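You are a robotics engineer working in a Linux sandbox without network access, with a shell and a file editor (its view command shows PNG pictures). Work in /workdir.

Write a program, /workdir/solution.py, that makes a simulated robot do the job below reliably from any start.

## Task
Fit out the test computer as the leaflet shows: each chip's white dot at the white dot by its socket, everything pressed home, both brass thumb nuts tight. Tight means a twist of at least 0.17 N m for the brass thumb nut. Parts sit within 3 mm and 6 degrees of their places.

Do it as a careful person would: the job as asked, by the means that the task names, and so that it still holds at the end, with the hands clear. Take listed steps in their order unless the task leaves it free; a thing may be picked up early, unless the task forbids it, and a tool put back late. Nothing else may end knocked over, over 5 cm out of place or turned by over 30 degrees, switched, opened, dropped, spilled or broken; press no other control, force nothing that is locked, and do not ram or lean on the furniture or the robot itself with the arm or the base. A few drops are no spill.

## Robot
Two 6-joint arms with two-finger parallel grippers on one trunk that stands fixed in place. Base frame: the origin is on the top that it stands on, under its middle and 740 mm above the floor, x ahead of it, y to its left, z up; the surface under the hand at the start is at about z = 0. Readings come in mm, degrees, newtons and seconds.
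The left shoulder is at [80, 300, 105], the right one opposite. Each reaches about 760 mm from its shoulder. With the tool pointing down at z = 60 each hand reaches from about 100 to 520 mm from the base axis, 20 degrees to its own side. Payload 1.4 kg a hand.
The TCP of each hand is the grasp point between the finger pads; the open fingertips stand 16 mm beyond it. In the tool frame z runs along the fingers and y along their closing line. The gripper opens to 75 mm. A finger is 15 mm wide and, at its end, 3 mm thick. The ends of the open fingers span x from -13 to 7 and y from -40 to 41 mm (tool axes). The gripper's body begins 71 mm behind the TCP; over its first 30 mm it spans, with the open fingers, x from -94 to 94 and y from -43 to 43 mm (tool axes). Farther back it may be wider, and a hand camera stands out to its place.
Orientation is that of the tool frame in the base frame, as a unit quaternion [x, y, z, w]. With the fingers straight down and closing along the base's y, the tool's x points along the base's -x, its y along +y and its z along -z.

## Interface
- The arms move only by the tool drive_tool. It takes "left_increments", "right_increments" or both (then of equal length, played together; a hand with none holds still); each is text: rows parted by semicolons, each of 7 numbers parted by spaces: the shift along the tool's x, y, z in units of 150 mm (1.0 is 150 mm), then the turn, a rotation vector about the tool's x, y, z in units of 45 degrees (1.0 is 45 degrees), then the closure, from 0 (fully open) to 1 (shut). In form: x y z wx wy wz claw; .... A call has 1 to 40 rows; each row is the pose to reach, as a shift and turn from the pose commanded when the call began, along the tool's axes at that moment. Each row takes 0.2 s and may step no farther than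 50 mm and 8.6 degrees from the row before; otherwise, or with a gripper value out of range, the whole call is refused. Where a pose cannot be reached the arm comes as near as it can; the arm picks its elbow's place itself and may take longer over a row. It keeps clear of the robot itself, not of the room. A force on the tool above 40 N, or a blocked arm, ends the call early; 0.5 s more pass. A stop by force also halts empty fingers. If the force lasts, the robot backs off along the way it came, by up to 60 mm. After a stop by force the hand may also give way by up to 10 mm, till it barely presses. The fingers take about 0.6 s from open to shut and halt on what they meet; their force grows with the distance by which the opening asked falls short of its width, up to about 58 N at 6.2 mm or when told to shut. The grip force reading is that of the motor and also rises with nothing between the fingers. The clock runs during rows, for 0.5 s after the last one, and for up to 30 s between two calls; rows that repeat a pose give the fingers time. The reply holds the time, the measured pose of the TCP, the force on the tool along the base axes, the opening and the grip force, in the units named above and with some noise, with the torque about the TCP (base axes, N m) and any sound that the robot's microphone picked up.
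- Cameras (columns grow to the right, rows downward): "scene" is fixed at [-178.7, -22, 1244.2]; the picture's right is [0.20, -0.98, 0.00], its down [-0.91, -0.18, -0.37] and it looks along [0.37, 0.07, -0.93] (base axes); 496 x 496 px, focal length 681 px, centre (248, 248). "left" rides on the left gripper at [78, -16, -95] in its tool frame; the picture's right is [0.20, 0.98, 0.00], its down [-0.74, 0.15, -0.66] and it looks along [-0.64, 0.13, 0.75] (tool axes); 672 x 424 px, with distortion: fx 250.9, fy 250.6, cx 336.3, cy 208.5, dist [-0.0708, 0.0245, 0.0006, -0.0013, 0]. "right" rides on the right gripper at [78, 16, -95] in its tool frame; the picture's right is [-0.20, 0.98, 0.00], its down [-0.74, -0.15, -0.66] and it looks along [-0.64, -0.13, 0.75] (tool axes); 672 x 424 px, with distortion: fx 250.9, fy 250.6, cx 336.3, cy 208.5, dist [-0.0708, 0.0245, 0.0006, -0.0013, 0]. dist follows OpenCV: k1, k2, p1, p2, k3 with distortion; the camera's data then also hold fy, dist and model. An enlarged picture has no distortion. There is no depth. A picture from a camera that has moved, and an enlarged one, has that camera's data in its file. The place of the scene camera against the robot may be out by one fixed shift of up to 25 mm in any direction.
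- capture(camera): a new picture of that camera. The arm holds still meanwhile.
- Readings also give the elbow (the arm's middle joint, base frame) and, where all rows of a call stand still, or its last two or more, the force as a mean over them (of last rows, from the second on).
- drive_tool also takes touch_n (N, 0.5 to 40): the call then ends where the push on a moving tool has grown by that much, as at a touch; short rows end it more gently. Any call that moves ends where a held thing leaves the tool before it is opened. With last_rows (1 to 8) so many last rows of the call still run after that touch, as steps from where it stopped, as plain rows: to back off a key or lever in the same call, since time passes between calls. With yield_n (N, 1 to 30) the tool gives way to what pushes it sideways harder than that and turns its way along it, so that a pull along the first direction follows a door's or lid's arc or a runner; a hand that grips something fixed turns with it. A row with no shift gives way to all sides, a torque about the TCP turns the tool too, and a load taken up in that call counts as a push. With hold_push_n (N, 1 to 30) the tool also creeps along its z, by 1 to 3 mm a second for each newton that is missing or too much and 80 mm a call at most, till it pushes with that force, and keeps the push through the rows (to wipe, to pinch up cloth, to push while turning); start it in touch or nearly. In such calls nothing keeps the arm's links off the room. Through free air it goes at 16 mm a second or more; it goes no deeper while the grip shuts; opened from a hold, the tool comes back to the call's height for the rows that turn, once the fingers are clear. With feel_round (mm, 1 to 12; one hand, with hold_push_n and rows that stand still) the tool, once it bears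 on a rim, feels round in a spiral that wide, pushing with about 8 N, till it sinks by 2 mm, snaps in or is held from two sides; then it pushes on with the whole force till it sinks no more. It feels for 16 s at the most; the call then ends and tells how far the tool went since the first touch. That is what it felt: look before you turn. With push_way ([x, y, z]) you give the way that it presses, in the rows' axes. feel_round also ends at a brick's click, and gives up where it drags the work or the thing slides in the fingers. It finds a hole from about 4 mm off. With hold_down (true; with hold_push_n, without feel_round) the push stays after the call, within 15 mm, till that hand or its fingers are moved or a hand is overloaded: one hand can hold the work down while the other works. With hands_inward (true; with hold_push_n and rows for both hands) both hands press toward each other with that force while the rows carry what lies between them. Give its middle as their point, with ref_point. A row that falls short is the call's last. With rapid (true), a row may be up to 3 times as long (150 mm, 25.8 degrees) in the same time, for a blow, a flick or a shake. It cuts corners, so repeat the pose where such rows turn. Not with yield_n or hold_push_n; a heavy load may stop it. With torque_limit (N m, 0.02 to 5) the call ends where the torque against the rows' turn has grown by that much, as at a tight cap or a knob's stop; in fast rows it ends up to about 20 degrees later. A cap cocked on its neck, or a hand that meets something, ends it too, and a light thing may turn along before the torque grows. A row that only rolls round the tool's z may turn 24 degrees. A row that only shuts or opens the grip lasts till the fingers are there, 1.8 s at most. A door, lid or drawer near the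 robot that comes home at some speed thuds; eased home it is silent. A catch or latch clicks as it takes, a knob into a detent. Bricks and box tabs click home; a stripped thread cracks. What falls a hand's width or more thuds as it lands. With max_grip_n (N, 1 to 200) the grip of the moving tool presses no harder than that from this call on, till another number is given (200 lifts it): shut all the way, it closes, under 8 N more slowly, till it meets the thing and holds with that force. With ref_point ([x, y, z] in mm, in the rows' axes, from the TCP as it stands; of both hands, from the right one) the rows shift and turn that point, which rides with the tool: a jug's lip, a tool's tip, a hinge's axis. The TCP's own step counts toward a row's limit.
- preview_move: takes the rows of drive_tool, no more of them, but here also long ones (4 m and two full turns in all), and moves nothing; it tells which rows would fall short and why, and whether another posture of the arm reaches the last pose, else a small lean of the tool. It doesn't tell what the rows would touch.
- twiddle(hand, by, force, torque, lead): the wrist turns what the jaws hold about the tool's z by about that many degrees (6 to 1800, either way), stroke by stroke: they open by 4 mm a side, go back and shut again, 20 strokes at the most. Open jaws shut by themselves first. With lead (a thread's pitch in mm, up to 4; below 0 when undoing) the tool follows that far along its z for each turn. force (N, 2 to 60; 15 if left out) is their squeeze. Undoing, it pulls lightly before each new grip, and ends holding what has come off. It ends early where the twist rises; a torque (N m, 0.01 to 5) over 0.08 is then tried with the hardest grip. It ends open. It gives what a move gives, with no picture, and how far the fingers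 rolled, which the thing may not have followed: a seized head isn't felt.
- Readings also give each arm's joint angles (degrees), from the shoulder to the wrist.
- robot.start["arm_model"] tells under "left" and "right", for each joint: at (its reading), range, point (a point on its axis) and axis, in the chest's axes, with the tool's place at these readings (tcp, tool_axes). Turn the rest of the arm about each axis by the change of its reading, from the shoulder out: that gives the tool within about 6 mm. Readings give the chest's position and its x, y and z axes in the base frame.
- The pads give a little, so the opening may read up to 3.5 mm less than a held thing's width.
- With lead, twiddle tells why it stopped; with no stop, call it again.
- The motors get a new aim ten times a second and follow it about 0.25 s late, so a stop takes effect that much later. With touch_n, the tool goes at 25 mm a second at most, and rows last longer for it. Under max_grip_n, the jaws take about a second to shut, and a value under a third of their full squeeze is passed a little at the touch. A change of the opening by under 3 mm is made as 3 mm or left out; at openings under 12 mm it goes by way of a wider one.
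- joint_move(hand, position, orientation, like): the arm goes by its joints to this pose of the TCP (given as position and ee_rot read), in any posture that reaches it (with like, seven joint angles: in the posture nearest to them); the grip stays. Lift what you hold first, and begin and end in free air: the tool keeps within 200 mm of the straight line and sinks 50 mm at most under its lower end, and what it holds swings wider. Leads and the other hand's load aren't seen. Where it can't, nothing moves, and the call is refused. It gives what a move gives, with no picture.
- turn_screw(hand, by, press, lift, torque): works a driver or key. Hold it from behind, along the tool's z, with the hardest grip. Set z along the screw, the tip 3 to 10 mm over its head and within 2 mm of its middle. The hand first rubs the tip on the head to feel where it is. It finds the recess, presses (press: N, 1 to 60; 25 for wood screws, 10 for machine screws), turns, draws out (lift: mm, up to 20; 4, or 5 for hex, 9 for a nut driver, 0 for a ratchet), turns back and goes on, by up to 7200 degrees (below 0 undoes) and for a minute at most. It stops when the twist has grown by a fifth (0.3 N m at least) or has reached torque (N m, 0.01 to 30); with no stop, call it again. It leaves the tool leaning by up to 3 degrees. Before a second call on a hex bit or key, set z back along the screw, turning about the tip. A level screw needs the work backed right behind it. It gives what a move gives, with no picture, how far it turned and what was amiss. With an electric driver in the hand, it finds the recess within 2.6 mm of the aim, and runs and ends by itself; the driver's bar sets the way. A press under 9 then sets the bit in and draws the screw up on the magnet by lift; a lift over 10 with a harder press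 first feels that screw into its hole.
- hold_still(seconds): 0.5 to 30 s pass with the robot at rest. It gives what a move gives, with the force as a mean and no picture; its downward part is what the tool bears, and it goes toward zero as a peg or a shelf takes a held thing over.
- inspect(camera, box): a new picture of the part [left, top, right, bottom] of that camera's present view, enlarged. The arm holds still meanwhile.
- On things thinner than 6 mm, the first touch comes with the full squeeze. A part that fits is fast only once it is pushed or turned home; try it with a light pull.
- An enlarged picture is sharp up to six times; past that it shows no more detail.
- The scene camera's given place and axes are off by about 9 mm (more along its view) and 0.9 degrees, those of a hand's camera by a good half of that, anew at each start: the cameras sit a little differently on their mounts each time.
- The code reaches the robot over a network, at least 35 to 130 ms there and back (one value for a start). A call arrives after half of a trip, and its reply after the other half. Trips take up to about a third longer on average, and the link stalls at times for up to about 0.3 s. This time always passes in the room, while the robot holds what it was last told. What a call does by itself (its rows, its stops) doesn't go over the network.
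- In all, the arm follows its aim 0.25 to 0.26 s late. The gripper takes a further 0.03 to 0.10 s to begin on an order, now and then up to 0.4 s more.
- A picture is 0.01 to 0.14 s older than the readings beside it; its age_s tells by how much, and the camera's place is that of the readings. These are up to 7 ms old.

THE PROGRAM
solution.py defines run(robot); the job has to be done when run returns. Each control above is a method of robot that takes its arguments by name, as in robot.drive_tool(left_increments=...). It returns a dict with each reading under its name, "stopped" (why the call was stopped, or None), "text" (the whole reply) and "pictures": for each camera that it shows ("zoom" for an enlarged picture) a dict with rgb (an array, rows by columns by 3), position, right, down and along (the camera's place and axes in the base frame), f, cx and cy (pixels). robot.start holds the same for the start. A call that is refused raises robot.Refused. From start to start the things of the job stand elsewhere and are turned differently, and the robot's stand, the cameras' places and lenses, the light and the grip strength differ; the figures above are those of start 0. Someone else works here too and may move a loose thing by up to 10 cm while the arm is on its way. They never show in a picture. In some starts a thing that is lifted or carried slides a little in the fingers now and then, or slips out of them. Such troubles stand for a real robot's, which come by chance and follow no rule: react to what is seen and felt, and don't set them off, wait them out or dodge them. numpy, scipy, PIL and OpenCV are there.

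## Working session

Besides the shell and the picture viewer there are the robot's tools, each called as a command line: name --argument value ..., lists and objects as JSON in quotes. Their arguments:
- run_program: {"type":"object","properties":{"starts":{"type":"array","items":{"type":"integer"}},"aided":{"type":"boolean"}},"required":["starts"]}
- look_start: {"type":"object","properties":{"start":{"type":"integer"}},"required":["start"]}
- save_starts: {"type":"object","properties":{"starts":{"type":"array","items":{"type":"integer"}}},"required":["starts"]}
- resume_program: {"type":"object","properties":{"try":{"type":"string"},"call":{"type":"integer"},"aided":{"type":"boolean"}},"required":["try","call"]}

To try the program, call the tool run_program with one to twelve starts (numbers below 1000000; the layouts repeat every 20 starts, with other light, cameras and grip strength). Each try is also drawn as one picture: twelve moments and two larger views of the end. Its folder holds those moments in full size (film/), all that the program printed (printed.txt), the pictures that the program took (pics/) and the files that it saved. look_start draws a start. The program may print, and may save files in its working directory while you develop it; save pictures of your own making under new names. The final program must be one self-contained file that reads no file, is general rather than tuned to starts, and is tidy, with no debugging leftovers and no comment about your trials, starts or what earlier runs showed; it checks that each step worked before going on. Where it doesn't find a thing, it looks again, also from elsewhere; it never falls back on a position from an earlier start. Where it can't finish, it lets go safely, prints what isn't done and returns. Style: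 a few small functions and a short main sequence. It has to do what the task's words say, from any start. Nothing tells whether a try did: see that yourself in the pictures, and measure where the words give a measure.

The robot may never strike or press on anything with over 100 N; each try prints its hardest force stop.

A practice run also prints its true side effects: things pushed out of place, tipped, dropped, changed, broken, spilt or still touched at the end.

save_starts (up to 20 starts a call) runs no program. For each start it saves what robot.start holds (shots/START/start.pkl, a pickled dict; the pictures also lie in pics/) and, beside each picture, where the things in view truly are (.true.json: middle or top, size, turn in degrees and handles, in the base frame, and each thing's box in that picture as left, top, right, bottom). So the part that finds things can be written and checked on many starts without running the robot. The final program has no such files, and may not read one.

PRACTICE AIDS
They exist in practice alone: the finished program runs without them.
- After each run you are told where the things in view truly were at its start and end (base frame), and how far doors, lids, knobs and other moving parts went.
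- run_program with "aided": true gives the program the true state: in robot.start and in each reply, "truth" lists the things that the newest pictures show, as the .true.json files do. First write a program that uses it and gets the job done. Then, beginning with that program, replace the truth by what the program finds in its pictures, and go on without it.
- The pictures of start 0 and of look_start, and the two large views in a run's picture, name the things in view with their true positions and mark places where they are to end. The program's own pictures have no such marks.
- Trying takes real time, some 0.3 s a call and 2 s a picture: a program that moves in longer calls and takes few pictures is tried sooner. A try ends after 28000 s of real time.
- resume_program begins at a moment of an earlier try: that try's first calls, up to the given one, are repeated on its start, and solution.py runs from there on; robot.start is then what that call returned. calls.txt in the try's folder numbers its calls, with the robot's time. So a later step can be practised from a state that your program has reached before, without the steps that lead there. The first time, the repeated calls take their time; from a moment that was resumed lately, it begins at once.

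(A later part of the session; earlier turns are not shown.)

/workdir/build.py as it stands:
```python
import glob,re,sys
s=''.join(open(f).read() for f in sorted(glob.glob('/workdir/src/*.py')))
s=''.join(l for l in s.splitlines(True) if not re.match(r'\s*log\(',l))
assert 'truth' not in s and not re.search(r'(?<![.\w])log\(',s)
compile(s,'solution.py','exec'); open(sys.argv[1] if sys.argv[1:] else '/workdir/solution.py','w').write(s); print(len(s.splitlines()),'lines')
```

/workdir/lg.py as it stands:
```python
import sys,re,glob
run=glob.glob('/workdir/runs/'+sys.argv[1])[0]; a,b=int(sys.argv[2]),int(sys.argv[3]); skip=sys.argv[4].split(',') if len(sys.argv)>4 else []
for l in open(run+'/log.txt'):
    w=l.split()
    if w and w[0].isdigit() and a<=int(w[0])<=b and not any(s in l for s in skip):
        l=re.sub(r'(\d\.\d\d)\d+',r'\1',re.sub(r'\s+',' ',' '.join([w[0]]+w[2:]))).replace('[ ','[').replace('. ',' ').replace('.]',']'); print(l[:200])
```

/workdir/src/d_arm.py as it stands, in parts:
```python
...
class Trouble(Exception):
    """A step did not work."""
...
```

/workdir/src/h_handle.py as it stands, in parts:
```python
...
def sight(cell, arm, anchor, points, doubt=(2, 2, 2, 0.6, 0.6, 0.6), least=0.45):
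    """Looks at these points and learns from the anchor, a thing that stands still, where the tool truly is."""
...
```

```bash
cd /workdir && cat src/g_survey.py; cat dev.py; cat summ.py; cat res.sh s.sh; cat old/sol_full.py
```

```text
# ---------------------------------------------------------------- finding things

AREA = np.array([(u, v, 0) for u in range(-385, 386, 35) for v in range(-370, 191, 35)])
LOOKOUTS = np.array([(swing, *bend, pitch, yaw, roll) for swing, bend, pitch, yaw, roll in itertools.product(
    range(-140, 141, 20), ((-20, 85), (-15, 120), (0, 90), (15, 90), (25, 60), (35, 60)), (35, 60, 83), (70, 90, 110), (-100, -50, 0, 50, 100))])


def fitted_as(part):
    return FUSE if part.kind is LYING_FUSE else part.kind


def missing(cell):
    """The holders and kinds of parts that are yet to be found."""
    wanted = Counter(kind for kind, _ in SEATS) - Counter(map(fitted_as, cell.parts))
    return [shape for shape in (TRAY, RACK) if all(holder.shape is not shape for holder in cell.holders)] + list(wanted.elements())


def in_view(arm, cameras, points):
    """For each camera pose and point, from 0 to 1: how well the point shows past the fingers."""
    offsets = points - cameras[:, None, :3, 3]
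    x, y, z = np.moveaxis(offsets @ cameras[:, :3, :3], -1, 0)
    distance, (wide, high) = norm(offsets, axis=2), arm.lens.centre / arm.lens.f * 0.9
    shown = (abs(x) < wide * z) & (abs(y) < high * z) & ((y < -0.15 * z) | (abs(x) > 0.8 * z))
    return shown * np.clip((520 - distance) / 120, 0, 1) * np.clip(-offsets[..., 2] / distance / 0.2 - 2.8, 0, 1)


def resting(relief, part, eye):
    """The poses along the line of sight in which a part would rest on what is there, the nearest to this one first."""
    ray = part.pose[:3, 3] - eye
    shifts = np.outer(np.arange(-25, 25, 0.25), ray / -ray[2])
    sunk = np.r_[False, relief.intrusion(carry(part.pose, part.kind.skin) + shifts[1:, None], 0) > 0.3, True]
    return [pose(shift) @ part.pose for shift in sorted(shifts[np.diff(sunk.astype(int)) > 0], key=norm)]


def alone(relief, part):
    """Whether a part lies on the table, with nothing beside it that it could lean on."""
    return part.pose[2, 3] < 1 and relief.intrusion(carry(raised(part.pose, -part.pose[2, 3]), part.kind.skin), 1) <= MARGINS[1] + 2


def admit(cell, part):
    """Adds a part to the known ones, if such a one is missing and there is room for it."""
    if fitted_as(part) in missing(cell) and all(within(part, other, (0.5, 0.5, -1)).mean() < 0.1 for other in cell.parts):
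        log("FOUND", part.kind.name, "stock" if part.holder else "loose", gap(np.eye(4), inv(part.holder.pose) @ part.pose if part.holder else part.pose))
        cell.parts.append(part)


def middle_of(kind):
    return pose(kind.shape.bounds[0].mean(0))


def in_full_view(arm, picture, part):
    pixels = picture.pixels(carry(part.pose, part.kind.skin))
    return np.mean(picture.holds(pixels) & (cast(picture, pixels, arm.hand(picture))[2] < 0)) > 0.93


def fit_holder(cell, arm, holder, doubt):
    picture = arm.look(corners_of(holder, 3 * doubt))
    found = fit(picture, [holder, Thing(COVER[holder.shape], holder.pose)], arm.hand(picture) + cell.things(holder),
                (doubt, doubt, 0.5, 0.3, 0.3, doubt * 0.6), tries=10, enough=0.8)
    return picture, found


def find_holder(cell, arm, holder, least):
    _, found = fit_holder(cell, arm, holder, 7)
    if found.score > least and found.count > 150:
        cell.shift(holder, found.motion)
        cell.holders.append(holder)


def find_stock(cell, arm, holder, least):
    """Looks for the missing parts in the places that this holder has for them."""
    picture, found = fit_holder(cell, arm, holder, 3)
    if found.score < 0.65 or found.count < 100:
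        return
    picture.pose = cell.shift(holder, found.motion) @ inv(found.motion) @ picture.pose
    others, wanted = arm.hand(picture) + cell.things(), missing(cell)
    guesses = [Part(kind, holder.pose @ place, holder) for kind, place in STOCK[holder.shape] if kind in wanted]
    fits = [(fit(picture, [part], others, PLAY[holder.shape]), part) for part in guesses if in_full_view(arm, picture, part)]
    for found, part in sorted(fits, key=lambda pair: -pair[0].score):
        part.pose = found.motion @ part.pose
        if found.score > least and found.count > 40 and right_colour(picture, part, arm.hand(picture) + cell.things()):
            log("score", part.kind.name, found.score, found.count)
            admit(cell, part)


def fit_loose(cell, arm, picture, part, guesses):
    """Gives the part the pose that fits best, from guesses with their doubt and its frame, either way round.

    Tells the score, and by how much the other way round falls short of it."""
    others, middle, ways = arm.hand(picture) + cell.things(part), middle_of(part.kind), []
    for turn in (0, 180) if part.kind in (LYING_FUSE, *CHIPS) else (0,):
        fits = []
        for guess, doubt, frame in guesses:
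            guess = guess @ middle @ flat(0, 0, 0, turn) @ inv(middle)
            found = fit(picture, [Thing(part.shape, guess)], others, doubt, frame, 8, 0.85)
            fits.append((found.score * (found.count > 25), found.motion @ guess))
        ways.append(max(fits, key=lambda pair: pair[0]))
    score, part.pose = max(ways, key=lambda pair: pair[0])
    log("score", part.kind.name, [round(way[0], 2) for way in ways], gap(np.eye(4), part.pose))
    return score * right_colour(picture, part, others), abs(score - (min(way[0] for way in ways) if ways[1:] else 0))


def find_loose(cell, arm, part, least):
    """Looks closely at a place where a part may lie: flat on the table, else on or against another thing."""
    picture, relief, middle = arm.look(corners_of(part, 15)), Relief(cell.things()), middle_of(part.kind)
    span, part.seen_from = 0.6 * np.ptp(part.kind.skin, axis=0).max() + 15, picture.pose[:3, 3]
    _, part.pose = next(spot(picture, part.shape, part.pose @ flat(*middle[:2, 3]), span, 0.7), (0, part.pose))
    if in_full_view(arm, picture, part):
        guesses = [(guess, (3, 3, 3, *[0.5 if alone(relief, Part(part.kind, guess)) else 12] * 2, 6), guess @ middle)
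                   for guess in resting(relief, part, part.seen_from)[:3]]
        if fit_loose(cell, arm, picture, part, guesses)[0] > least - 0.2:
            part.pose = resting(relief, part, part.seen_from)[0]
            admit(cell, part)


def parallax(part, eyes):
    """The sine of the angle between the first line of sight to a part and those from these places."""
    first, rays = part.seen_from - part.pose[:3, 3], eyes - part.pose[:3, 3]
    return norm(np.cross(first, rays), axis=-1) / norm(first) / norm(rays, axis=-1)


def confirm(cell, arm, part, least):
    """A second look at a loose part, from elsewhere, tells how far off along the first line of sight it lies."""
    picture, middle = arm.look(corners_of(part, 15)), part.pose @ middle_of(part.kind)
    if not in_full_view(arm, picture, part):
        return
    frame = pose(middle[:3, 3], Rotation.align_vectors([part.seen_from - middle[:3, 3]], [(0, 0, 1)])[0].as_rotvec(degrees=True))
    relief = Relief(cell.things(part))
    level = alone(relief, part)
    guess = (part.pose, (4, 4, 2, 0.5, 0.5, 4), middle) if level else (part.pose, (1.5, 1.5, 7, 8, 8, 8), frame)
    score, lead = fit_loose(cell, arm, picture, part, [guess])
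    if score < least - 0.25:
        log("DROPPED", part.kind.name)
        cell.parts.remove(part)
        return
    rest = resting(relief, part, picture.pose[:3, 3])[0]
    part.pose = rest if level or part.pose[2, 3] - rest[2, 3] < 2.5 else part.pose
    part.seen_from = None if lead > 0.1 else picture.pose[:3, 3]
    log("CONFIRMED", part.kind.name, level, gap(np.eye(4), part.pose))


def candidates(cell, arm, picture, shape, turn):
    """Likely places on the table that no known thing accounts for."""
    screens = arm.hand(picture) + [Thing(ROOM, cell.board.pose), Thing(STANDS, np.eye(4))]
    for score, place in itertools.islice(spot(picture, shape, cell.board.pose @ flat(0, -90), 480, 2, turn), 30):
        middle = carry(place, shape.bounds[0].mean(0))
        near = norm(carry(cell.board.pose, AREA) - middle, axis=1).min() < 35 and norm(middle - picture.pose[:3, 3]) < 520
        _, paint, (seen,) = cast(picture, picture.pixels(middle[None]), screens + cell.things())
        on_top = seen >= len(screens) and score > 0.3 and likeness(np.log(paint[0, :3] + DARK), shape.paints[0]) < 0.3
        if score > 0.15 and near and (seen < 0 or on_top):
            log("candidate", score, middle, seen)
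            yield place


def unsure(cell):
    return [part for part in cell.parts if part.seen_from is not None]


def lacking(cell):
    """The known holders that may hold a missing part."""
    return [holder for holder in cell.holders if any(kind in missing(cell) for kind, _ in STOCK[holder.shape])]


def search(cell, arm, least):
    """Looks for all that is missing in the present view; a fit has to have about the least score."""
    picture = arm.true_view(arm.robot.inspect(camera=arm.side, box=[0, 0, *map(int, arm.lens.size)])["pictures"]["zoom"])
    found = fit(picture, [cell.board], arm.hand(picture) + cell.things(cell.board), (2, 2, 2, 0.7, 0.7, 0.7), picture.pose, 4)
    if found.score > 0.5 and found.count > 60:
        arm.drift, picture.pose = inv(found.motion) @ arm.drift, inv(found.motion) @ picture.pose
    for shape in (RACK, TRAY):
        for place in itertools.islice(candidates(cell, arm, picture, shape, 45), 3 * (shape in missing(cell))):
            if shape in missing(cell):
                find_holder(cell, arm, Thing(shape, place), least)
    for holder in cell.holders:
        shown = in_view(arm, picture.pose[None], carry(holder.pose, holder.shape.points[::20])).mean()
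        if shown > 0.3:
            find_stock(cell, arm, holder, least)
        if shown > 0.7:
            cell.searched.add(holder.shape)
    for part in unsure(cell):
        if in_view(arm, picture.pose[None], part.pose[None, :3, 3]) > 0.7 and parallax(part, picture.pose[:3, 3]) > 0.3:
            confirm(cell, arm, part, least)
    for kind in (BAR, SINK, NUT, FUSE, *CHIPS * (TRAY in cell.searched)):
        loose = LYING_FUSE if kind is FUSE else kind
        for place in itertools.islice(candidates(cell, arm, picture, loose.shape, 90), 3 * (kind in missing(cell))):
            if kind in missing(cell):
                find_loose(cell, arm, Part(loose, place), least)


def survey(cell, enough, around):
    """Looks over the table from one place after another, first around this point, till enough() holds."""
    points = carry(cell.board.pose, AREA)
    need = 0.1 + np.exp(-(norm(points - around, axis=1) / 250) ** 2)
    lookouts = list(itertools.product(cell.arms, LOOKOUTS))
    cameras = np.concatenate([arm.forward(LOOKOUTS) @ arm.mount for arm in cell.arms])
    views, eyes, fresh = in_view(cell.arms[0], cameras, points), cameras[:, :3, 3], np.ones(len(cameras))
    for count in range(20):
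        if enough() and not unsure(cell):
            return
        focus = sum(0.8 ** count * (norm(points - holder.pose[:3, 3], axis=1) < 100) for holder in lacking(cell))
        merit = views @ (need + focus) * (not enough())
        for part in unsure(cell):
            shown = in_view(cell.arms[0], cameras, corners_of(part, 15)).min(1) * np.clip(parallax(part, eyes) / 0.15 - 2, 0, 1)
            merit += shown * 2000 / norm(eyes - part.pose[:3, 3], axis=1)
        merit *= fresh * np.repeat((1, 0.7) if cell.active.side == "right" else (1, 0.4), len(LOOKOUTS))
        relief = cell.relief()
        best = next(k for k in np.argsort(-merit) if intrusion(lookouts[k][0], lookouts[k][1][None], relief, OPENING, wide=True)[0] == 0)
        arm, joints = lookouts[best]
        fresh *= 1 - np.exp(-(norm(eyes - eyes[best], axis=1) / 30) ** 2)
        cell.take_up(arm)
        if cell.try_travel(arm, joints):
            log("LOOKOUT", arm.side, joints)
            search(cell, arm, max(0.8 - 0.02 * count, 0.6))
            need *= 1 - 0.75 * views[best]


def look_for(cell, gone, around):
    """Forgets where a thing was, with all that was in it, and finds whatever is missing."""
    cell.parts = [part for part in cell.parts if gone is None or gone not in (part, part.holder)]
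    cell.holders = [holder for holder in cell.holders if holder is not gone]
    survey(cell, lambda: not missing(cell), around)
"""development harness: wraps the robot, logs every fit"""
import core, io, traceback
from core import *
G=core.__dict__
def shape_names():
    return _shape_names()
@functools.cache
def _shape_names():
    N={}
    for k,v in G.items():
        if isinstance(v,(Shape,G.get('Kind',Shape))): N[id(v)]=(k,)
        if hasattr(v,'shape') and isinstance(v.shape,Shape): N[id(v.shape)]=(k,'shape')
        if k in('FINGERS','CARDS','COVER'):
            for kk,vv in (enumerate(v.values()) if k=='COVER' else v.items() if isinstance(v,dict) else enumerate(v)):
                N[id(vv)]=(k,'[]',kk)
                if hasattr(vv,'shape'): N[id(vv.shape)]=(k,'[]s',kk)
    return N
class Pk(pickle.Pickler):
    def __init__(s,f): super().__init__(f); s.N=shape_names()
    def persistent_id(s,o):
        if isinstance(o,Robot): return ('robot',)
        if type(o).__name__=='Picture' and not getattr(o,'_raw',0): return ('pic',getattr(o,'call',0),getattr(o,'cam','left'),o.pose,o.given,getattr(o,'tint',1.0))
        return s.N.get(id(o))
class Un(pickle.Unpickler):
    def __init__(s,f,run,robot=None): super().__init__(f); s.run=run; s.robot=robot; s.cache={}
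    def persistent_load(s,p):
        if p[0]=='robot': return s.robot
        if p[0]=='pic': return LazyPic(s.run,*p[1:]) if s.robot is None else LazyPic(s.run,*p[1:]).get()
        v=G[p[0]]
        if p[0]=='COVER': v=list(v.values())
        return v if len(p)==1 else v.shape if p[1]=='shape' else v[p[2]] if p[1]=='[]' else v[p[2]].shape
@functools.cache
def pic_index(run): return [(f[:-5]+'.png',json.load(open(f))) for f in sorted(glob.glob(f'{run}/pics/*_*.json')) if 'true' not in f]
def pic_file(run,cam,given,call):
    if not call:
        f=f'{run}/pics/000_{cam}.png'
        return f if os.path.exists(f) else sorted(glob.glob(f"/workdir/runs/*_start{run.split('_start')[1]}/pics/000_{cam}.png"))[0]
    L=[(f,d) for f,d in pic_index(run) if f.endswith(cam+'.png') and abs(np.array(d['position'])-given[:3,3]).max()<.01 and abs(np.array(d['along'])-given[:3,2]).max()<2e-4]
    if isinstance(call,tuple): L=[(f,d) for f,d in L if (d['f'],d['cx'],d['cy'],d.get('age_s'))==call[1:]]
    if not L:
        for other in sorted(glob.glob(f"/workdir/runs/*_start{run.split('_start')[1]}"))[::-1]:
            if os.path.basename(other)<os.path.basename(run): return pic_file(other,cam,given,call)
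    return L[0][0]
class LazyPic:
    def __init__(s,*a): s.a=a; s.call=a[1]
    def get(s):
        run,call,cam,P,given,tint=s.a; f=pic_file(run,cam,given,call)
        d=json.load(open(f[:-4]+'.json')); d['rgb']=cv2.imread(f)[...,::-1].copy(); p=Picture(d,tint); p.pose,p.given=P,given; p.call,p.cam,p.tint=call,cam,tint; return p
def dump(o,f):
    with open(f,'wb') as h: Pk(h).dump(o)
def undump(run,f,robot=None): return Un(open(f'{run}/{f}','rb'),run,robot).load()
class Robot:
    def __init__(s,r): s.r=r; s.start=r.start; s.Refused=r.Refused; s.n=0; s.p=0; s.t=0; s.real=0; s.truth=r.start.get('truth')
    def __getattr__(s,name):
        def call(**kw):
            t=time.time(); s.n+=1; s.p+=1+(name=='inspect'); o=getattr(s.r,name)(**kw); s.real+=time.time()-t; s.t=o.get('t',s.t); s.last=o
            for c,p in o.get('pictures',{}).items(): p['call'],p['cam']=(s.n,p['f'],p['cx'],p['cy'],p.get('age_s')),c
            if o.get('truth'): s.truth=o['truth']
            if o.get('stopped') or 'out of reach' in o.get('text','') or (name in ('twiddle',) or 'feel_round' in kw) or 'ound' in o.get('text',''):
                log('  REPLY',name,{k:v for k,v in kw.items() if 'incr' not in k},'|',o.get('stopped'),'|',' / '.join(l for l in o['text'].split('\n') if not any(l.strip().startswith(w) for w in SKIP))[:420])
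            return o
        return call
SKIP=('t:','left_','right_','chest','stopped')
ROBOT=[None]; FITS=[]
def log(*a): R=ROBOT[0]; out('%4d %6.0f'%(R.n,R.t) if R else '',*a)
G['log']=log
_init=Picture.__init__
def init(s,data,tint=1.0):
    _init(s,data,tint); s.call=data.get('call',0); s.cam=data.get('cam','scene' if data['rgb'].shape[1]==496 else 'left'); s.tint=tint
Picture.__init__=init
_fit=fit
def name_of(t): return getattr(getattr(t,'kind',None),'name',None) or (shape_names().get(id(t.shape)) or ('?',))[0]
def fit(picture,things,others,doubt,frame=None,tries=1,enough=0.75):
    t=time.time(); f=_fit(picture,things,others,doubt,frame,tries,enough)
    if ROBOT[0] and not (sys._getframe(1).f_code.co_name=='find_stock' and f.score<0.5):
        cp=lambda L:[Thing(x.shape,x.pose.copy()) for x in L]
        FITS.append(dict(pic=picture,things=cp(things),others=cp(others),doubt=doubt,frame=frame,tries=tries,enough=enough,motion=f.motion,score=f.score,count=f.count,name=name_of(things[0]),by=sys._getframe(1).f_code.co_name))
        log('   fit#%d'%(len(FITS)-1),FITS[-1]['by'],FITS[-1]['name'],'%.2f n=%d'%(f.score,f.count),gap(things[0].pose,f.motion@things[0].pose).round(1),'%.1fs'%(time.time()-t))
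        FITS[-1]['pic']=light(picture)
    return f
def light(p):
    q=Picture.__new__(Picture); q.__dict__={k:v for k,v in p.__dict__.items() if k not in('log','rgb')}; return q
G['fit']=fit
CELL=[None]; _cinit=Cell.__init__
def cinit(s,*a): _cinit(s,*a); CELL[0]=s
Cell.__init__=cinit
_route=route
def route(arm,goal,relief,load=None):
    try: return _route(arm,goal,relief,load)
    except Trouble: log('NO ROUTE',arm.side,arm.joints+arm.offsets,goal); raise
G['route']=route
DRIVES=[]; _drive=Arm.drive
def drive(s,path,**kw):
    ok=_drive(s,path,**kw); DRIVES.append(dict(n=ROBOT[0].n,side=s.side,told=s.inverse(s.told),joints=s.joints,force=s.force,torque=np.array(s.reply[s.side+'_wrist_torque']),kw=kw,ok=ok,offsets=s.offsets.copy())); held_truth(s); return ok
Arm.drive=drive
LASTH=[None]
def held_truth(a):
    p=a.held
    if not p or not ROBOT[0].truth: LASTH[0]=None; return
    P=a.forward(a.joints+a.offsets); c=carry(P@p.in_hand,(p.kind.shape.bounds[:,0].min(0)+p.kind.shape.bounds[:,1].max(0))/2)
    T=[t for t in ROBOT[0].truth if p.kind.name.split()[0].lower() in t['name'] and norm(t['centre']-c)<40 and 'holder' not in t['name'] and 'rack' not in t['name']]
    if T:
        t=min(T,key=lambda t:norm(t['centre']-c)); log('      held',(t['centre']-c).round(0),'tilt',t['tilt'],'est %.0f'%np.degrees(np.arccos((P@p.in_hand)[2,2])),'w',a.width,'F',a.force)
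def truth(name):
    return [(t['centre'],t['foot_top_z'],t['yaw'],t['tilt']) for t in (ROBOT[0].truth or []) if name in t['name']]
G['truth']=truth
def checkpoint(): dump(CELL[0],'cell_%d.pkl'%ROBOT[0].n); log('CHECKPOINT')
def resume(robot,run,n):
    run='/workdir/runs/'+run; robot.n=n; cell=CELL[0]=undump(run,'cell_%d.pkl'%n,robot)
    cell.misses=[]; cell.searched=getattr(cell,'searched',set()); cell.bound_for=None; cell.setbacks=0; cell.chance=np.random.default_rng(0)
    for a in cell.arms: a.read(robot.start); a.drift=getattr(a,'drift',np.eye(4))
    return cell
def side_view(cell,arm,name):
    other=cell.arms[arm is cell.arms[0]]; part=arm.held
    T=flat(270,-110 if arm.side=='right' else 110,135)@pose(turn=(0,170,0)); cell.travel(arm,arm.inverse(T)); part.pose=arm.tool@part.in_hand
    target=carry(part.pose,(0,0,part.kind.height/3)); J,st=viewpoints(other,target,(260,),Relief(cell.things(part)+[Thing(ROOM,cell.board.pose)])); C=other.forward(J)@other.mount
    k=np.argmax(abs((C[:,:3,3]-target)@part.pose[:3,1])/norm(C[:,:3,3]-target,axis=1)-norm(C[:,:3,3]-target,axis=1)/1000)
    home=other.inverse(other.told); other.drive(other.sweep([J[k]-other.offsets])); p=other.look(corners_of(part,20)); dump((light(p),part,arm.fingers(arm.tool)),name+'.pkl'); other.drive(other.sweep([home]))
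def harness(robot,body):
    R=ROBOT[0]=Robot(robot); t=time.time(); c=time.process_time()
    try: body(R)
    except Exception: s=traceback.format_exc(); log(s); print(s[-700:])
    finally:
        dump(FITS,'fits.pkl'); dump(DRIVES,'drives.pkl'); dump(CELL[0],'cell.pkl'); print('calls',R.n,'robot s %.0f real %.0f (in calls %.0f) cpu %.0f'%(R.t,time.time()-t,R.real,time.process_time()-c))
def show(run,idx,cols=3,size=(560,354),crop=False,f='/workdir/v/a.png',refit=False):
    F=undump(run,'fits.pkl'); ims=[]
    for i in idx:
        d=F[i]; p=d['pic'].get(); m,s=d['motion'],d['score']
        if refit: r=_fit(p,d['things'],d['others'],d['doubt'],d['frame'],d['tries'],d['enough']); m,s=r.motion,r.score
        ims.append(label(overlay(p,[Thing(t.shape,m@t.pose) for t in d['things']],d['others'],2 if size[0]>680 or crop else 1,crop),f"#{i} c{p.call[0] if p.call else 0} {d['name']} {s:.2f}"))
    sheet(ims,cols,f,size)
def true_pose(t):
    c=np.array(t['centre']); return flat(c[0],c[1],t['foot_top_z'][0],t['yaw'])
KINDS={'processor chip':PROCESSOR,'video chip':VIDEO,'test rom chip':ROM,'clock chip':CLOCK,'heat sink':SINK,'blade fuse':FUSE,'memory module':MEMORY,'red plug-in card':CARDS[0],'yellow plug-in card':CARDS[1],'blue plug-in card':CARDS[2],'card clamp bar':BAR,'brass thumb nut':NUT}
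def setup6(robot,arms=('left',)):
    cell=Cell(robot); cell.board.pose=find_board(cell.scene,[],(300,100),450,(10,10,.3,.1,.1,4))[1]
    for arm in cell.arms:
        if arm.side in arms:
            cell.calibrate(arm)
            if len(arms)>1: park(cell,arm)
    C=cell.board.pose@inv(flat(315,30,0,-90))@flat(0,2)
    return parts6(cell)
def parts6(cell):
    C=cell.board.pose@inv(flat(315,30,0,-90))@flat(0,2)
    tray,rack=cell.holders=[Thing(TRAY,C@flat(248,262,0,-93)@flat(6.5,23.7)),Thing(RACK,C@flat(240,-208,0,-89)@flat(2.5,0))]
    L=[(PROCESSOR,flat(203,226,11.5,-93)),(VIDEO,flat(295,262,11.5,87)),(ROM,flat(251,290,11.5,-93)),(ROM,flat(207,300,11.5,87)),(CLOCK,flat(248,222,11.5,-93)),(SINK,flat(459,330,0,49)),(BAR,flat(451,63,0,92)),(NUT,flat(456,-52)),(NUT,flat(434,-195))]
    L+=[(LYING_FUSE,flat(x,y,0,a+90)@flat(-8.3,0)) for x,y,a in ((151,112,65),(147,27,143))]
    cell.parts=[Part(k,C@T,tray if i<5 else None) for i,(k,T) in enumerate(L)]
    cell.parts+=[Part(MEMORY,rack.pose@pose((0,-95+28*k,7.5),(2,0,0)),rack) for k in range(4)]+[Part(CARDS[c],rack.pose@pose((0,25+34*k,7.5),(1.5,0,0)),rack) for k,c in enumerate((0,2,1))]
    return cell
def park(cell,arm): cell.travel(arm,np.array([0,-20,85,70,90,0.]))
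def show2(items,cols=4,size=(500,316),crop=True):
    ims=[]
    for run,i in items:
        run=glob.glob(f'/workdir/runs/{run}')[0]; d=fits_of(run)[i]; p=d['pic'].get()
        im=overlay(p,[Thing(t.shape,d['motion']@t.pose) for t in d['things']],d['others'],2 if crop else 1,crop)
        k=min(size[0]/im.shape[1],size[1]/im.shape[0]); ims.append(label(cv2.resize(im,None,fx=k,fy=k,interpolation=cv2.INTER_AREA if k<1 else cv2.INTER_CUBIC),f"{run.split('start')[1]}#{i} {d['name']} {d['score']:.2f}"))
    sheet(ims,cols)
@functools.cache
def fits_of(run): return undump(run,'fits.pkl')
import sys,glob,re
def num(l): return re.sub(r'(\d\.\d\d)\d+',r'\1',re.sub(r'\s+',' ',l)).replace('[ ','[')
for pat in sys.argv[1:]:
  for run in sorted(glob.glob('/workdir/runs/'+pat)):
    print('==',run.split('/')[-1]); cur=''
    for l in open(run+'/log.txt'):
        w=l.split()
        if len(w)<3: continue
        if w[2]=='STEP':
            if cur: print(cur)
            cur=f'{w[0]} #{w[3]} {w[4][:5]}'
        elif not cur: continue
        elif w[2]=='MOVE': cur+=' %s%s t%.0f'%('L' if ' left ' in l else 'R','' if 'True' in l else '(DRAG)' if 'DRAG' in l else '(relay)',float(l.split('tilt')[1].split()[0]))
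        elif w[2]=='miss': cur+='.'
        elif w[2]=='pushed': cur+=' p%s=%.1f'%(w[3],float(w[4]))+('' if w[5][0]=='[' else '/%.1f'%float(w[5]))
        elif w[2]=='seen': cur+=' s%.1f(%.2f)'%(float(w[6]),float(w[5]))
        elif w[2]=='SLID': cur+=' SLID'
        elif w[2]=='SHOWN': v=re.findall(r'-?\d+\.?\d*',l.split('[')[1]); cur+=' H(%.1f,%.1f,%.1f)'%tuple(float(v[i]) for i in (0,2,4))+('?' if min(float(w[3]),float(w[4]))<.5 else '')
        elif w[2]=='stood': cur+=' stood%.0f'%float(w[3])
        elif w[2]=='stroke': cur+=' stroke%s..%s'%(w[3],w[4])
        elif w[2]=='tighten': cur+=' T%.2f'%float(w[6])
        elif w[2]=='TROUBLE': cur+=' !!@%s %s'%(w[0],' '.join(w[3:]))
        elif w[2]=='REPLY': cur+=' <%s@%s>'%(l.split('|')[1].strip()[:30],w[0])
        elif w[2]=='NO': cur+=' NOROUTE@'+w[0]
        elif w[2]=='LOOKOUT': cur+=' look'
    print(cur)
#!/bin/bash
# res.sh RUN CALL [LAST_STEP]
sed "s/^RESUME=None/RESUME=('$1',$2)/; s/\[done:\]/[done:${3:-}]/" old/sol_full.py > solution.py
#!/bin/bash
python summ.py "$@" | sed 's/(0\.[5-9][0-9])//g; s/(1\.00)//g; s/\( look\)\{4,\}/ look+/g' | cut -c1-${W:-400}
import sys; sys.path.insert(0,'/workdir')
from dev import *
RESUME=None
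def body(robot):
    if RESUME: cell=resume(robot,*RESUME)
    else: cell=Cell(robot); set_up(cell); checkpoint()
    done=sum(p.holder is cell.board for p in cell.parts)
    try:
        for k,(kind,place) in list(enumerate(SEATS))[done:]:
            log('STEP',k,kind.name); do_step(cell,kind,place); checkpoint(); done=k+1
    except Trouble as e: print('stopped',e); log('STOPPED',e)
    finally: print('steps done',done)
    stand_back(cell)
def run(robot): harness(robot,body)
```

```bash
cd /workdir && python build.py && wc -l solution.py && python -c "import solution" && grep -n "log(" solution.py | grep -v np.log | head
```

```text
1885 lines
1885 solution.py
```

run_program --starts '[44]'

```text
start 44: the program ran to its end; ended at 2539 s after 1232 calls; force stops 1, the hardest at 40 N; side effects: none; picture: runs/065_start44/film.png
truly, at the start (base frame, mm): card clamp bar middle [463.0, 92.0, 4.0], turned 8.0 degrees; processor chip middle [235.0, 256.0, 16.0], turned -101.0 degrees; video chip middle [331.0, 280.0, 16.0], turned 79.0 degrees; test rom chip middle [249.0, 329.0, 16.0], turned 79.0 degrees; test rom chip middle [292.0, 314.0, 16.0], turned -101.0 degrees; clock chip middle [279.0, 247.0, 18.0], turned -101.0 degrees; heat sink middle [532.0, 330.0, 6.0], turned -73.0 degrees; blade fuse middle [467.0, 247.0, 3.0], turned 121.0 degrees; blade fuse middle [155.0, 254.0, 3.0], turned -51.0 degrees; memory module middle [189.0, -211.0, 20.0], turned -85.0 degrees; memory module middle [217.0, -209.0, 20.0], turned -85.0 degrees; memory module middle [245.0, -207.0, 20.0], turned -85.0 degrees; memory module middle [273.0, -204.0, 20.0], turned -85.0 degrees; blue plug-in card middle [342.0, -199.0, 41.0], turned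 -85.0 degrees; yellow plug-in card middle [376.0, -196.0, 41.0], turned -85.0 degrees; red plug-in card middle [308.0, -201.0, 41.0], turned -85.0 degrees
truly, at the end (base frame, mm): card clamp bar middle [362.0, 85.0, 90.0], turned 89.0 degrees; processor chip middle [278.0, 118.0, 20.0], turned -90.0 degrees; video chip middle [278.0, 46.0, 20.0], turned -90.0 degrees; test rom chip middle [278.0, -16.0, 20.0], turned -90.0 degrees; test rom chip middle [278.0, -67.0, 20.0], turned -90.0 degrees; clock chip middle [238.0, 122.0, 23.0], turned -90.0 degrees; heat sink middle [278.0, 46.0, 29.0], turned -90.0 degrees; blade fuse middle [240.0, 56.0, 27.0], turned 90.0 degrees; blade fuse middle [240.0, 14.0, 27.0], turned -90.0 degrees; memory module middle [328.0, -38.0, 29.0], turned -90.0 degrees; memory module middle [352.0, -38.0, 29.0], turned -90.0 degrees; memory module middle [376.0, -38.0, 29.0], turned -90.0 degrees; memory module middle [400.0, -38.0, 29.0], turned -90.0 degrees; blue plug-in card middle [334.0, 85.0, 52.0], turned -90.0 degrees; yellow plug-in card middle [360.0, 85.0, 52.0], turned -90.0 degrees; red plug-in card middle [386.0, 85.0, 52.0], turned -90.0 degrees
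Done: every part is home and both thumb nuts are tight.
```

View /workdir/runs/065_start44/film.png

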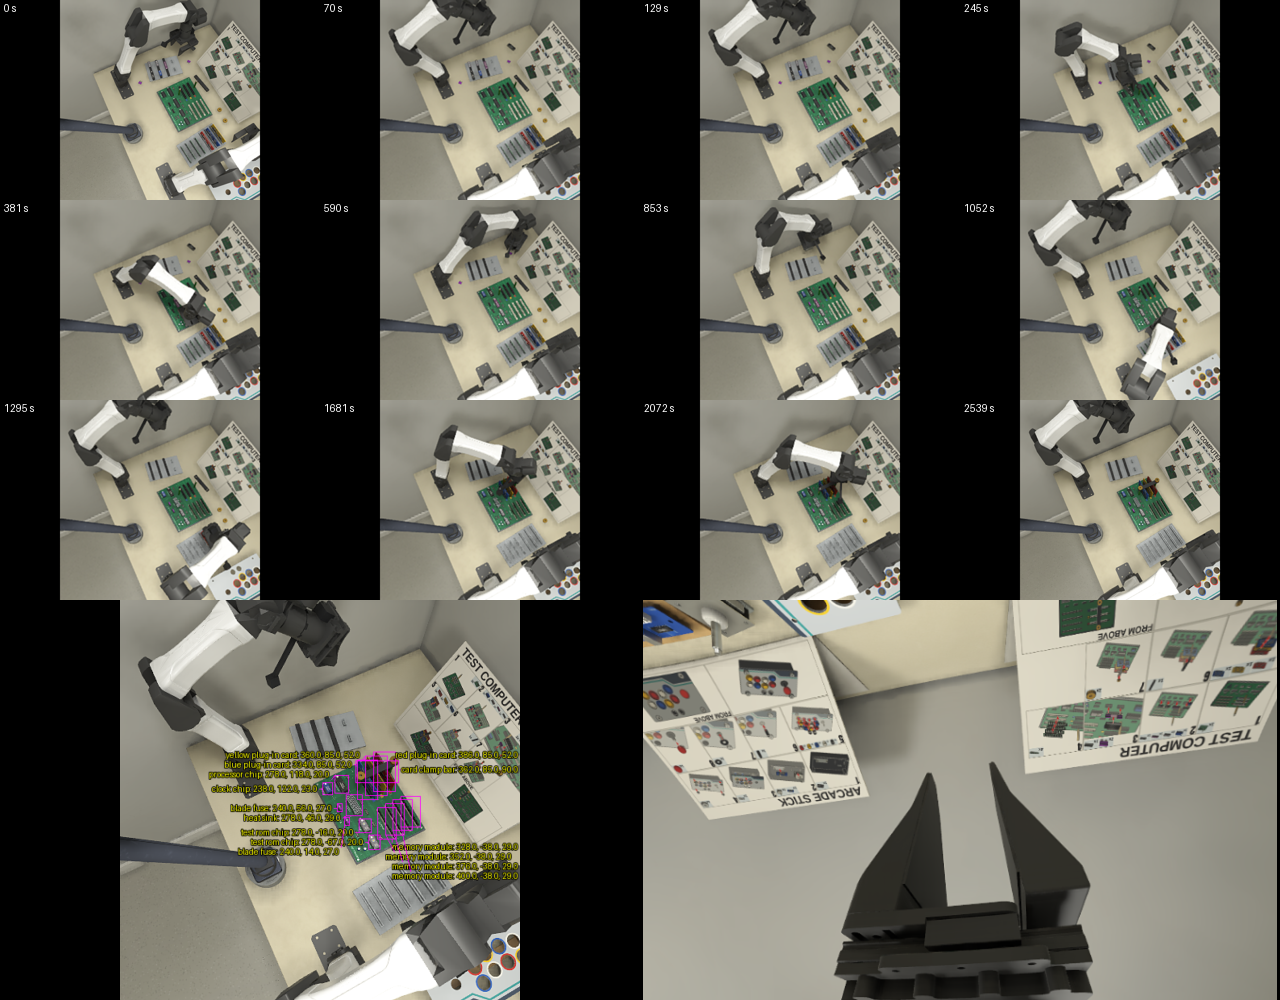

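```bash
cd /workdir && cp solution.py old/built_065.py && du -sh runs && df -h . | tail -1 && ls runs | tail -40 | tr '\n' ' ' && cat t61.py t62.py && sed -n 1,80p core.py
```

```text
8.2G	runs
/dev/vda        252G  9.9G   72G  13% /
056_start19 056_start9 057_start9 059_start9 060_start20 060_start21 060_start22 060_start23 060_start24 060_start25 060_start26 060_start27 060_start28 060_start31 061_start27 062_start20 062_start21 062_start22 062_start23 062_start24 062_start25 062_start26 062_start28 063_start22 063_start24 063_start25 063_start28 064_start10 064_start11 064_start12 064_start13 064_start14 064_start15 064_start16 064_start17 064_start18 064_start19 064_start28 064_start9 065_start44 from dev import *
import sys
pat,name=sys.argv[1],sys.argv[2]
items=[]
for run in sorted(glob.glob('/workdir/runs/'+pat)):
    F=fits_of(run); idx=[i for i,d in enumerate(F) if d['by']=='show_held' and len(d['things'])==1 and name in d['name']]
    items+=[(os.path.basename(run),i) for i in idx]
ims=[]
for run,i in items[int(sys.argv[3]) if len(sys.argv)>3 else 0:][:12]:
    r='/workdir/runs/'+run; d=fits_of(r)[i]; h=fits_of(r)[i+1]; p=d['pic'].get()
    T=[Thing(t.shape,d['motion']@t.pose) for t in d['things']]
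    c=p.pixels(carry(T[0].pose,(0,0,10))); im=overlay(p,T+[Thing(t.shape,h['motion']@t.pose) for t in h['things']],d['others'][2:],2,False)
    k=p.f/norm(T[0].pose[:3,3]-p.pose[:3,3]); w=int(2*k*(28 if name in('fuse','nut') else 70)); hh=int(w*.7)
    im=cv2.getRectSubPix(im,(2*w,2*hh),(float(2*c[0]),float(2*c[1])))
    ims.append(label(cv2.resize(im,(480,336),interpolation=cv2.INTER_CUBIC),f"{run.split('start')[1]}#{i} {d['score']:.2f} n{d['count']} k{k:.1f}"))
sheet(ims,4)
from dev import *
import re
for run in sorted(glob.glob('/workdir/runs/06[34]_*')):
    cell=undump(run,sorted(glob.glob(run+'/cell_*.pkl'),key=lambda f:int(f.split('_')[-1][:-4]))[0].split('/')[-1])
    H={'left':[],'right':[]}; side=None; kind=None
    for l in open(run+'/log.txt'):
        w=l.split()
        if len(w)>4 and w[2]=='MOVE': side='left' if ' left ' in l else 'right'; kind=w[3]; first=True
        if len(w)>4 and w[2]=='SHOWN' and first:
            first=False
            if kind in('memory',): v=[float(x) for x in re.findall(r'-?\d+\.?\d*',l.split('[')[1])]; H[side].append((v[0],v[2]))
    for arm in cell.arms:
        S=[(gap(np.eye(4),inv(arm.mount)@inv(s[3])) if 0 else gap(np.eye(4),arm.mount@inv(s[3]))) for s in cell.sightings if s[0] is arm and not s[5]]
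        tips=[carry(arm.mount@inv(s[3]),(7,0,16))-(7,0,16) for s in cell.sightings if s[0] is arm and not s[5]]
        if H[arm.side]: print(run[-12:],arm.side[0],'H',np.median(H[arm.side],0).round(1),'cam',gap(np.eye(4),arm.camera_error).round(1),' tips',' '.join('(%.1f,%.1f)'%(t[0],t[2]) for t in tips))
import glob,os,sys
exec(compile(''.join(open(f).read() for f in sorted(glob.glob('/workdir/src/[a-z]_*.py'))),'/workdir/all.py','exec'))
import pickle,json,time
np.set_printoptions(precision=2,suppress=True,linewidth=200)
def loadpic(f):
    p=json.load(open(f[:-4]+'.json')); p['rgb']=cv2.imread(f)[...,::-1].copy(); return mkpic(p)
def mkpic(p):
    p=dict(p)
    if 'dist' in p:
        K=np.array([[p['f'],0,p['cx']-.5],[0,p['fy'],p['cy']-.5],[0,0,1]]);K2=K.copy();K2[1,1]=p['f']
        p['rgb']=cv2.undistort(p['rgb'],K,np.array(p['dist']),None,K2)
    return Picture(p)
def overlay(pic,things,others=[],s=1,crop=False,im=None):
    if im is None: im=cv2.resize(pic.rgb[...,::-1],None,fx=s,fy=s,interpolation=cv2.INTER_CUBIC)
    e=visible_edges(pic,things,others,1500)
    if len(e.points):
        px,n,off,st=edge_evidence(pic,e,e.points,e.tangents,1)
        for (u,v),g in zip(px,st.max(1)):
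            u,v=int((u+.5)*s),int((v+.5)*s); im[v:v+1+(s>1),u:u+1+(s>1)]=(0,255,255) if g>0.2 else (0,0,255)
        if crop:
            a=np.maximum((px.min(0)-25)*s,0).astype(int);b=((px.max(0)+25)*s).astype(int); im=im[a[1]:b[1],a[0]:b[0]]
    return im
def sheet(ims,cols,f='/workdir/v/a.png',size=None):
    if size: ims=[cv2.resize(i,None,fx=min(size[0]/i.shape[1],size[1]/i.shape[0]),fy=min(size[0]/i.shape[1],size[1]/i.shape[0]),interpolation=cv2.INTER_AREA) for i in ims]
    H=max(i.shape[0] for i in ims);W=max(i.shape[1] for i in ims)
    M=np.zeros((-(-len(ims)//cols)*H,cols*W,3),np.uint8)
    for k,i in enumerate(ims):
        r,c=divmod(k,cols); M[r*H:r*H+i.shape[0],c*W:c*W+i.shape[1]]=i
    cv2.imwrite(f,M)
def label(im,t):
    im=np.ascontiguousarray(im); cv2.putText(im,t,(3,14),0,0.5,(0,0,0),3); cv2.putText(im,t,(3,14),0,0.5,(255,255,255),1); return im
def out(*a): print(*a,file=open('log.txt','a'))
```

```bash
cd /workdir && cat > cs.sh <<'EOF'
#!/bin/bash
W=${W:-1100} ./s.sh "$@" | grep -v "#[0-9]* [a-zA-Z]* [LR] t-\?[0-9]*\( H([-0-9.,]*)\)\?\( SLID\|\.\)*\( p[0-9.]*=[-0-9./]*\)\? \(s-\?0.[0-9]\(([0-9.]*)\)\? \?\)*$" | sed 's/\( s-\?0.[0-9]\)\{4,\}/ s+/g; s/\( T-\?0.0[0-9]\)\{3,\}/ T0+/g; s/\( look+ !!@[0-9]* Trouble(.no [a-zA-Z ]* is in sight.)\)\{2,\}/ NOSIGHT+/g'
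EOF
chmod +x cs.sh; python lg.py 064_start13 629 690 held | cut -c1-260; python lg.py 064_start9 890 945 held | cut -c1-300
```

```text
629 fit#361 sight BOARD 0.70 n=460 [-1.7 -0.3 0.1 0.1 -0.1 0.1] 0.6s
629 fit#362 see_seated memory module 0.61 n=451 [0.2 0.1 0 0.1 -0 -0.3] 3.2s
629 seen at seat 0.61 0.12 [0.18 0.14 0.05 0.11 -0.02 -0.27]
629 CHECKPOINT
629 STEP 12 red card
629 MOVE red card right True grip 3.81 [270 -190.2 7.5 0.98 -0.94 -86.67] [115.26 264.57] tilt -29.99 [1.94 -0 67.36]
632 fit#363 sight RACK 0.89 n=310 [2 -1.6 -2 -0.2 0.1 -0.5] 0.2s
634 fit#364 sight RACK 0.81 n=370 [-0.9 -0.2 -0.3 -0 -0.1 0.1] 1.4s
637 fit#365 sight RACK 0.76 n=440 [-0.3 0.1 0.2 0 -0 -0 ] 3.5s
638 gripped [0.91 0 0.65 -0 0.11 -0 ] 0.8
640 fit#366 stays RACK 0.81 n=306 [-0 0.5 0 -0.1 0.2 0.1] 0.6s
644 SHOWN 0.95 0.81 [-0.11 -0.02 0.11 0.03 -0.02 0.03]
646 fit#370 sight BOARD 0.90 n=434 [0.6 0.5 -0.7 0.4 -0.2 0 ] 0.7s
646 miss [0.93 4.59 -10.6 0.14 -0.08 0.41] in hand [-0.59 0.2 -0.53 0.48 -0.13 0.11]
651 fit#372 sight BOARD 0.87 n=431 [0.9 -1.1 -0 -0 0 -0.2] 0.7s
651 miss [1.55 -1.74 -0.48 -0.27 -0.07 -0.16] in hand [-0.52 0.06 -0.51 0.4 -0.07 -0.02]
656 fit#374 sight BOARD 0.88 n=427 [0.3 0 -0.2 -0 0 0 ] 0.5s
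656 miss [-0.21 0.99 -2.09 0.39 -0.51 -0.14] in hand [-0.32 0.01 -0 0.02 0.39 0.13]
661 fit#376 sight BOARD 0.90 n=411 [-0.4 0.1 0.1 -0.1 0 -0 ] 0.6s
661 miss [-0.17 -0.77 -0.49 -0.19 -0.1 -0.21] in hand [-0.36 0.01 -0 0.02 0.51 0.23]
666 REPLY drive_tool {} | stopped in row 3 (right hand): the arm was blocked; the commanded pose is now the measured one | right joints allow a turn about the tool's z of: [160.0, -80.0] / stops so fa
668 fit#378 sight BOARD 0.85 n=404 [-0.2 -0.4 -1.7 -0.1 0.1 -0 ] 0.8s
668 pushed 26 6.64 6.39 [1.73 2.79 5.89 0.79 -3.71 -0.48] [-2.5 -2 7.9]
673 SHOWN 0.98 0.80 [4.52 -0.01 4.72 -0.01 -0.4 -0.07]
675 fit#383 sight BOARD 0.06 n=495 [1.3 1.4 0.6 0 0 -0.2] 2.5s
676 fit#384 sight BOARD 0.88 n=436 [-12.7 -23.9 -1 0.4 -0.1 -11 ] 1.7s
677 fit#385 sight BOARD 0.89 n=505 [0 -0.1 0.1 -0 0 0 ] 0.7s
677 miss [7.99 -28.96 5.92 2.73 -1.57 -10.23] in hand [-0.43 0.06 -0.15 0.15 0.17 -0.02]
682 fit#387 sight BOARD 0.92 n=412 [1.4 -1.6 -0.2 -0.1 -0 -0.4] 0.4s
682 miss [1.92 -2.09 -0.33 -0.29 0.07 -0.42] in hand [-0.54 0.01 -0.3 0.22 0.16 0.12]
687 fit#389 sight BOARD 0.94 n=381 [0 0.1 -0.2 -0 -0 -0 ] 0.6s
687 miss [-0.99 1.41 1.33 0 -0.03 0.07] in hand [-0.3 0.11 -0.27 0.25 -0.03 0.03]
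890 fit#508 sight BOARD 0.69 n=297 [-0.8 0.1 -1.4 0.3 0 -0.2] 0.1s
890 fit#509 see_seated clamp bar 0.93 n=550 [-0.2 -0.1 -0.5 -0.1 0.2 -0.1] 0.2s
890 seen at seat 0.93 -0.32 [-0.15 -0.06 -0.49 -0.1 0.16 -0.13]
890 CHECKPOINT
890 STEP 16 thumb nut
890 MOVE thumb nut right True grip 4.89 [451.96 -64.27 -0.08 0.18 0.04 44.89] [-37.78 129.5 ] tilt -38.00 [-4.33 0 21.42]
894 fit#510 sight thumb nut 0.89 n=199 [-2.2 -1.8 -2.6 -0.1 0.1 -1.1] 0.1s
896 fit#511 sight thumb nut 0.69 n=146 [0.3 -2 -0.1 -0.3 0.1 0 ] 0.9s
899 fit#512 sight thumb nut 0.79 n=137 [-0.7 -0.3 0.2 -0.3 0 0.2] 0.3s
900 gripped [1.61 -0 2.09 -0 -0.27 -0 ] 21.1
905 SHOWN 0.83 0.93 [-1.06 -0 1.27 0.01 -1.39 0 ]
907 fit#516 sight BOARD 0.68 n=420 [2.3 -0.5 -2.1 0.5 0 -0.1] 0.3s
907 miss [2.82 1.08 -9.47 0.71 0.02 0.2 ] in hand [-0.23 -0.29 -0.6 0.08 -0.07 -0 ]
912 fit#519 sight BOARD 0.65 n=358 [-0.2 0.3 0.1 -0.1 -0.1 -0.1] 0.2s
912 miss [-1.08 -0.05 -0.81 -0.13 -0.25 -0.21] in hand [0.16 -0.3 -0.55 0.14 0.06 -0.02]
915 fit#522 sight BOARD 0.66 n=350 [0.4 -0.5 0.2 -0 0.1 0.3] 0.3s
915 miss [-0.25 0.22 -0.09 0.07 0.38 0.51] in hand [0.36 -0.31 -0.54 0.08 -0.02 -0.01]
917 turned [-3.12 -0.25 -0.24 -0.05 0.94 0.65] [-2.8 -2.5 0.4] [([410.0, 85.0, 107.0], [100.0, 113.0], 12.0, 0), ([453.0, -93.0, 7.0], [0.0, 13.0], -10.0, 0)]
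919 fit#525 sight BOARD 0.58 n=335 [-1.7 -1.6 2.1 -0.5 -0.3 -0 ] 1.9s
919 pushed -4 6.23 [-0.46 0.19 5.89 -1.52 1.29 -90.03] [([410.0, 85.0, 107.0], [100.0, 113.0], 12.0, 0), ([453.0, -93.0, 7.0], [0.0, 13.0], -10.0, 0)]
921 stroke -105.0 22.5
923 fit#528 sight BOARD 0.07 n=235 [-0.4 2.7 2.7 -0.2 0.3 -0.4] 2.3s
924 fit#529 sight BOARD 0.73 n=195 [4 3.9 -0.5 0.4 0.2 -0.2] 0.2s
925 fit#530 sight BOARD 0.61 n=305 [0.2 -0.1 0 0.1 0 -0 ] 1.4s
925 fit#531 see_seated thumb nut 0.86 n=173 [0.1 -0 -0.2 0.2 0.1 0 ] 0.1s
925 seen at seat 0.85 -0.15 [0.08 -0.02 -0.18 0.15 0.12 0 ]
929 ran 5.34 21.1 0.06 [([411.0, 85.0, 106.0], [100.0, 113.0], -150.0, 0), ([453.0, -93.0, 7.0], [0.0, 13.0], -10.0, 0)]
932 fit#532 sight BOARD 0.06 n=265 [-2.7 1.6 4.8 -0.1 0.3 -0.3] 1.7s
933 fit#533 sight BOARD 0.75 n=202 [1.1 0.4 0.8 -0.1 0 0.1] 0.3s
934 fit#534 sight BOARD 0.61 n=297 [0.2 -0 0.1 -0.1 -0.1 -0.1] 1.1s
934 fit#535 see_seated thumb nut 0.82 n=51 [0.3 -0 -0.7 0.1 0.1 0 ] 0.0s
934 seen at seat 0.82 -0.71 [0.28 -0.03 -0.73 0.06 0.11 0 ]
938 ran 4.63 0.0 0.0 [([412.0, 86.0, 106.0], [100.0, 113.0], 158.0, 0), ([453.0, -93.0, 7.0], [0.0, 13.0], -10.0, 0)]
939 REPLY drive_tool {'max_grip_n': 200} | None | right hand out of reach, approached as far as the arm can: row 1 (row 1: the arm can't take that pose from this posture; short by 0.0 mm and 4.0 degre
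942 fit#536 sight BOARD 0.61 n=273 [-5.8 0.5 -1.9 0.2 0.3 0.2] 1.5s
942 fit#537 see_seated thumb nut 0.65 n=129 [-0.2 -0.1 -0.2 0.1 -0 -0 ] 0.3s
942 seen at seat 0.64 -0.17 [-0.22 -0.07 -0.19 0.07 -0.02 -0 ]
```

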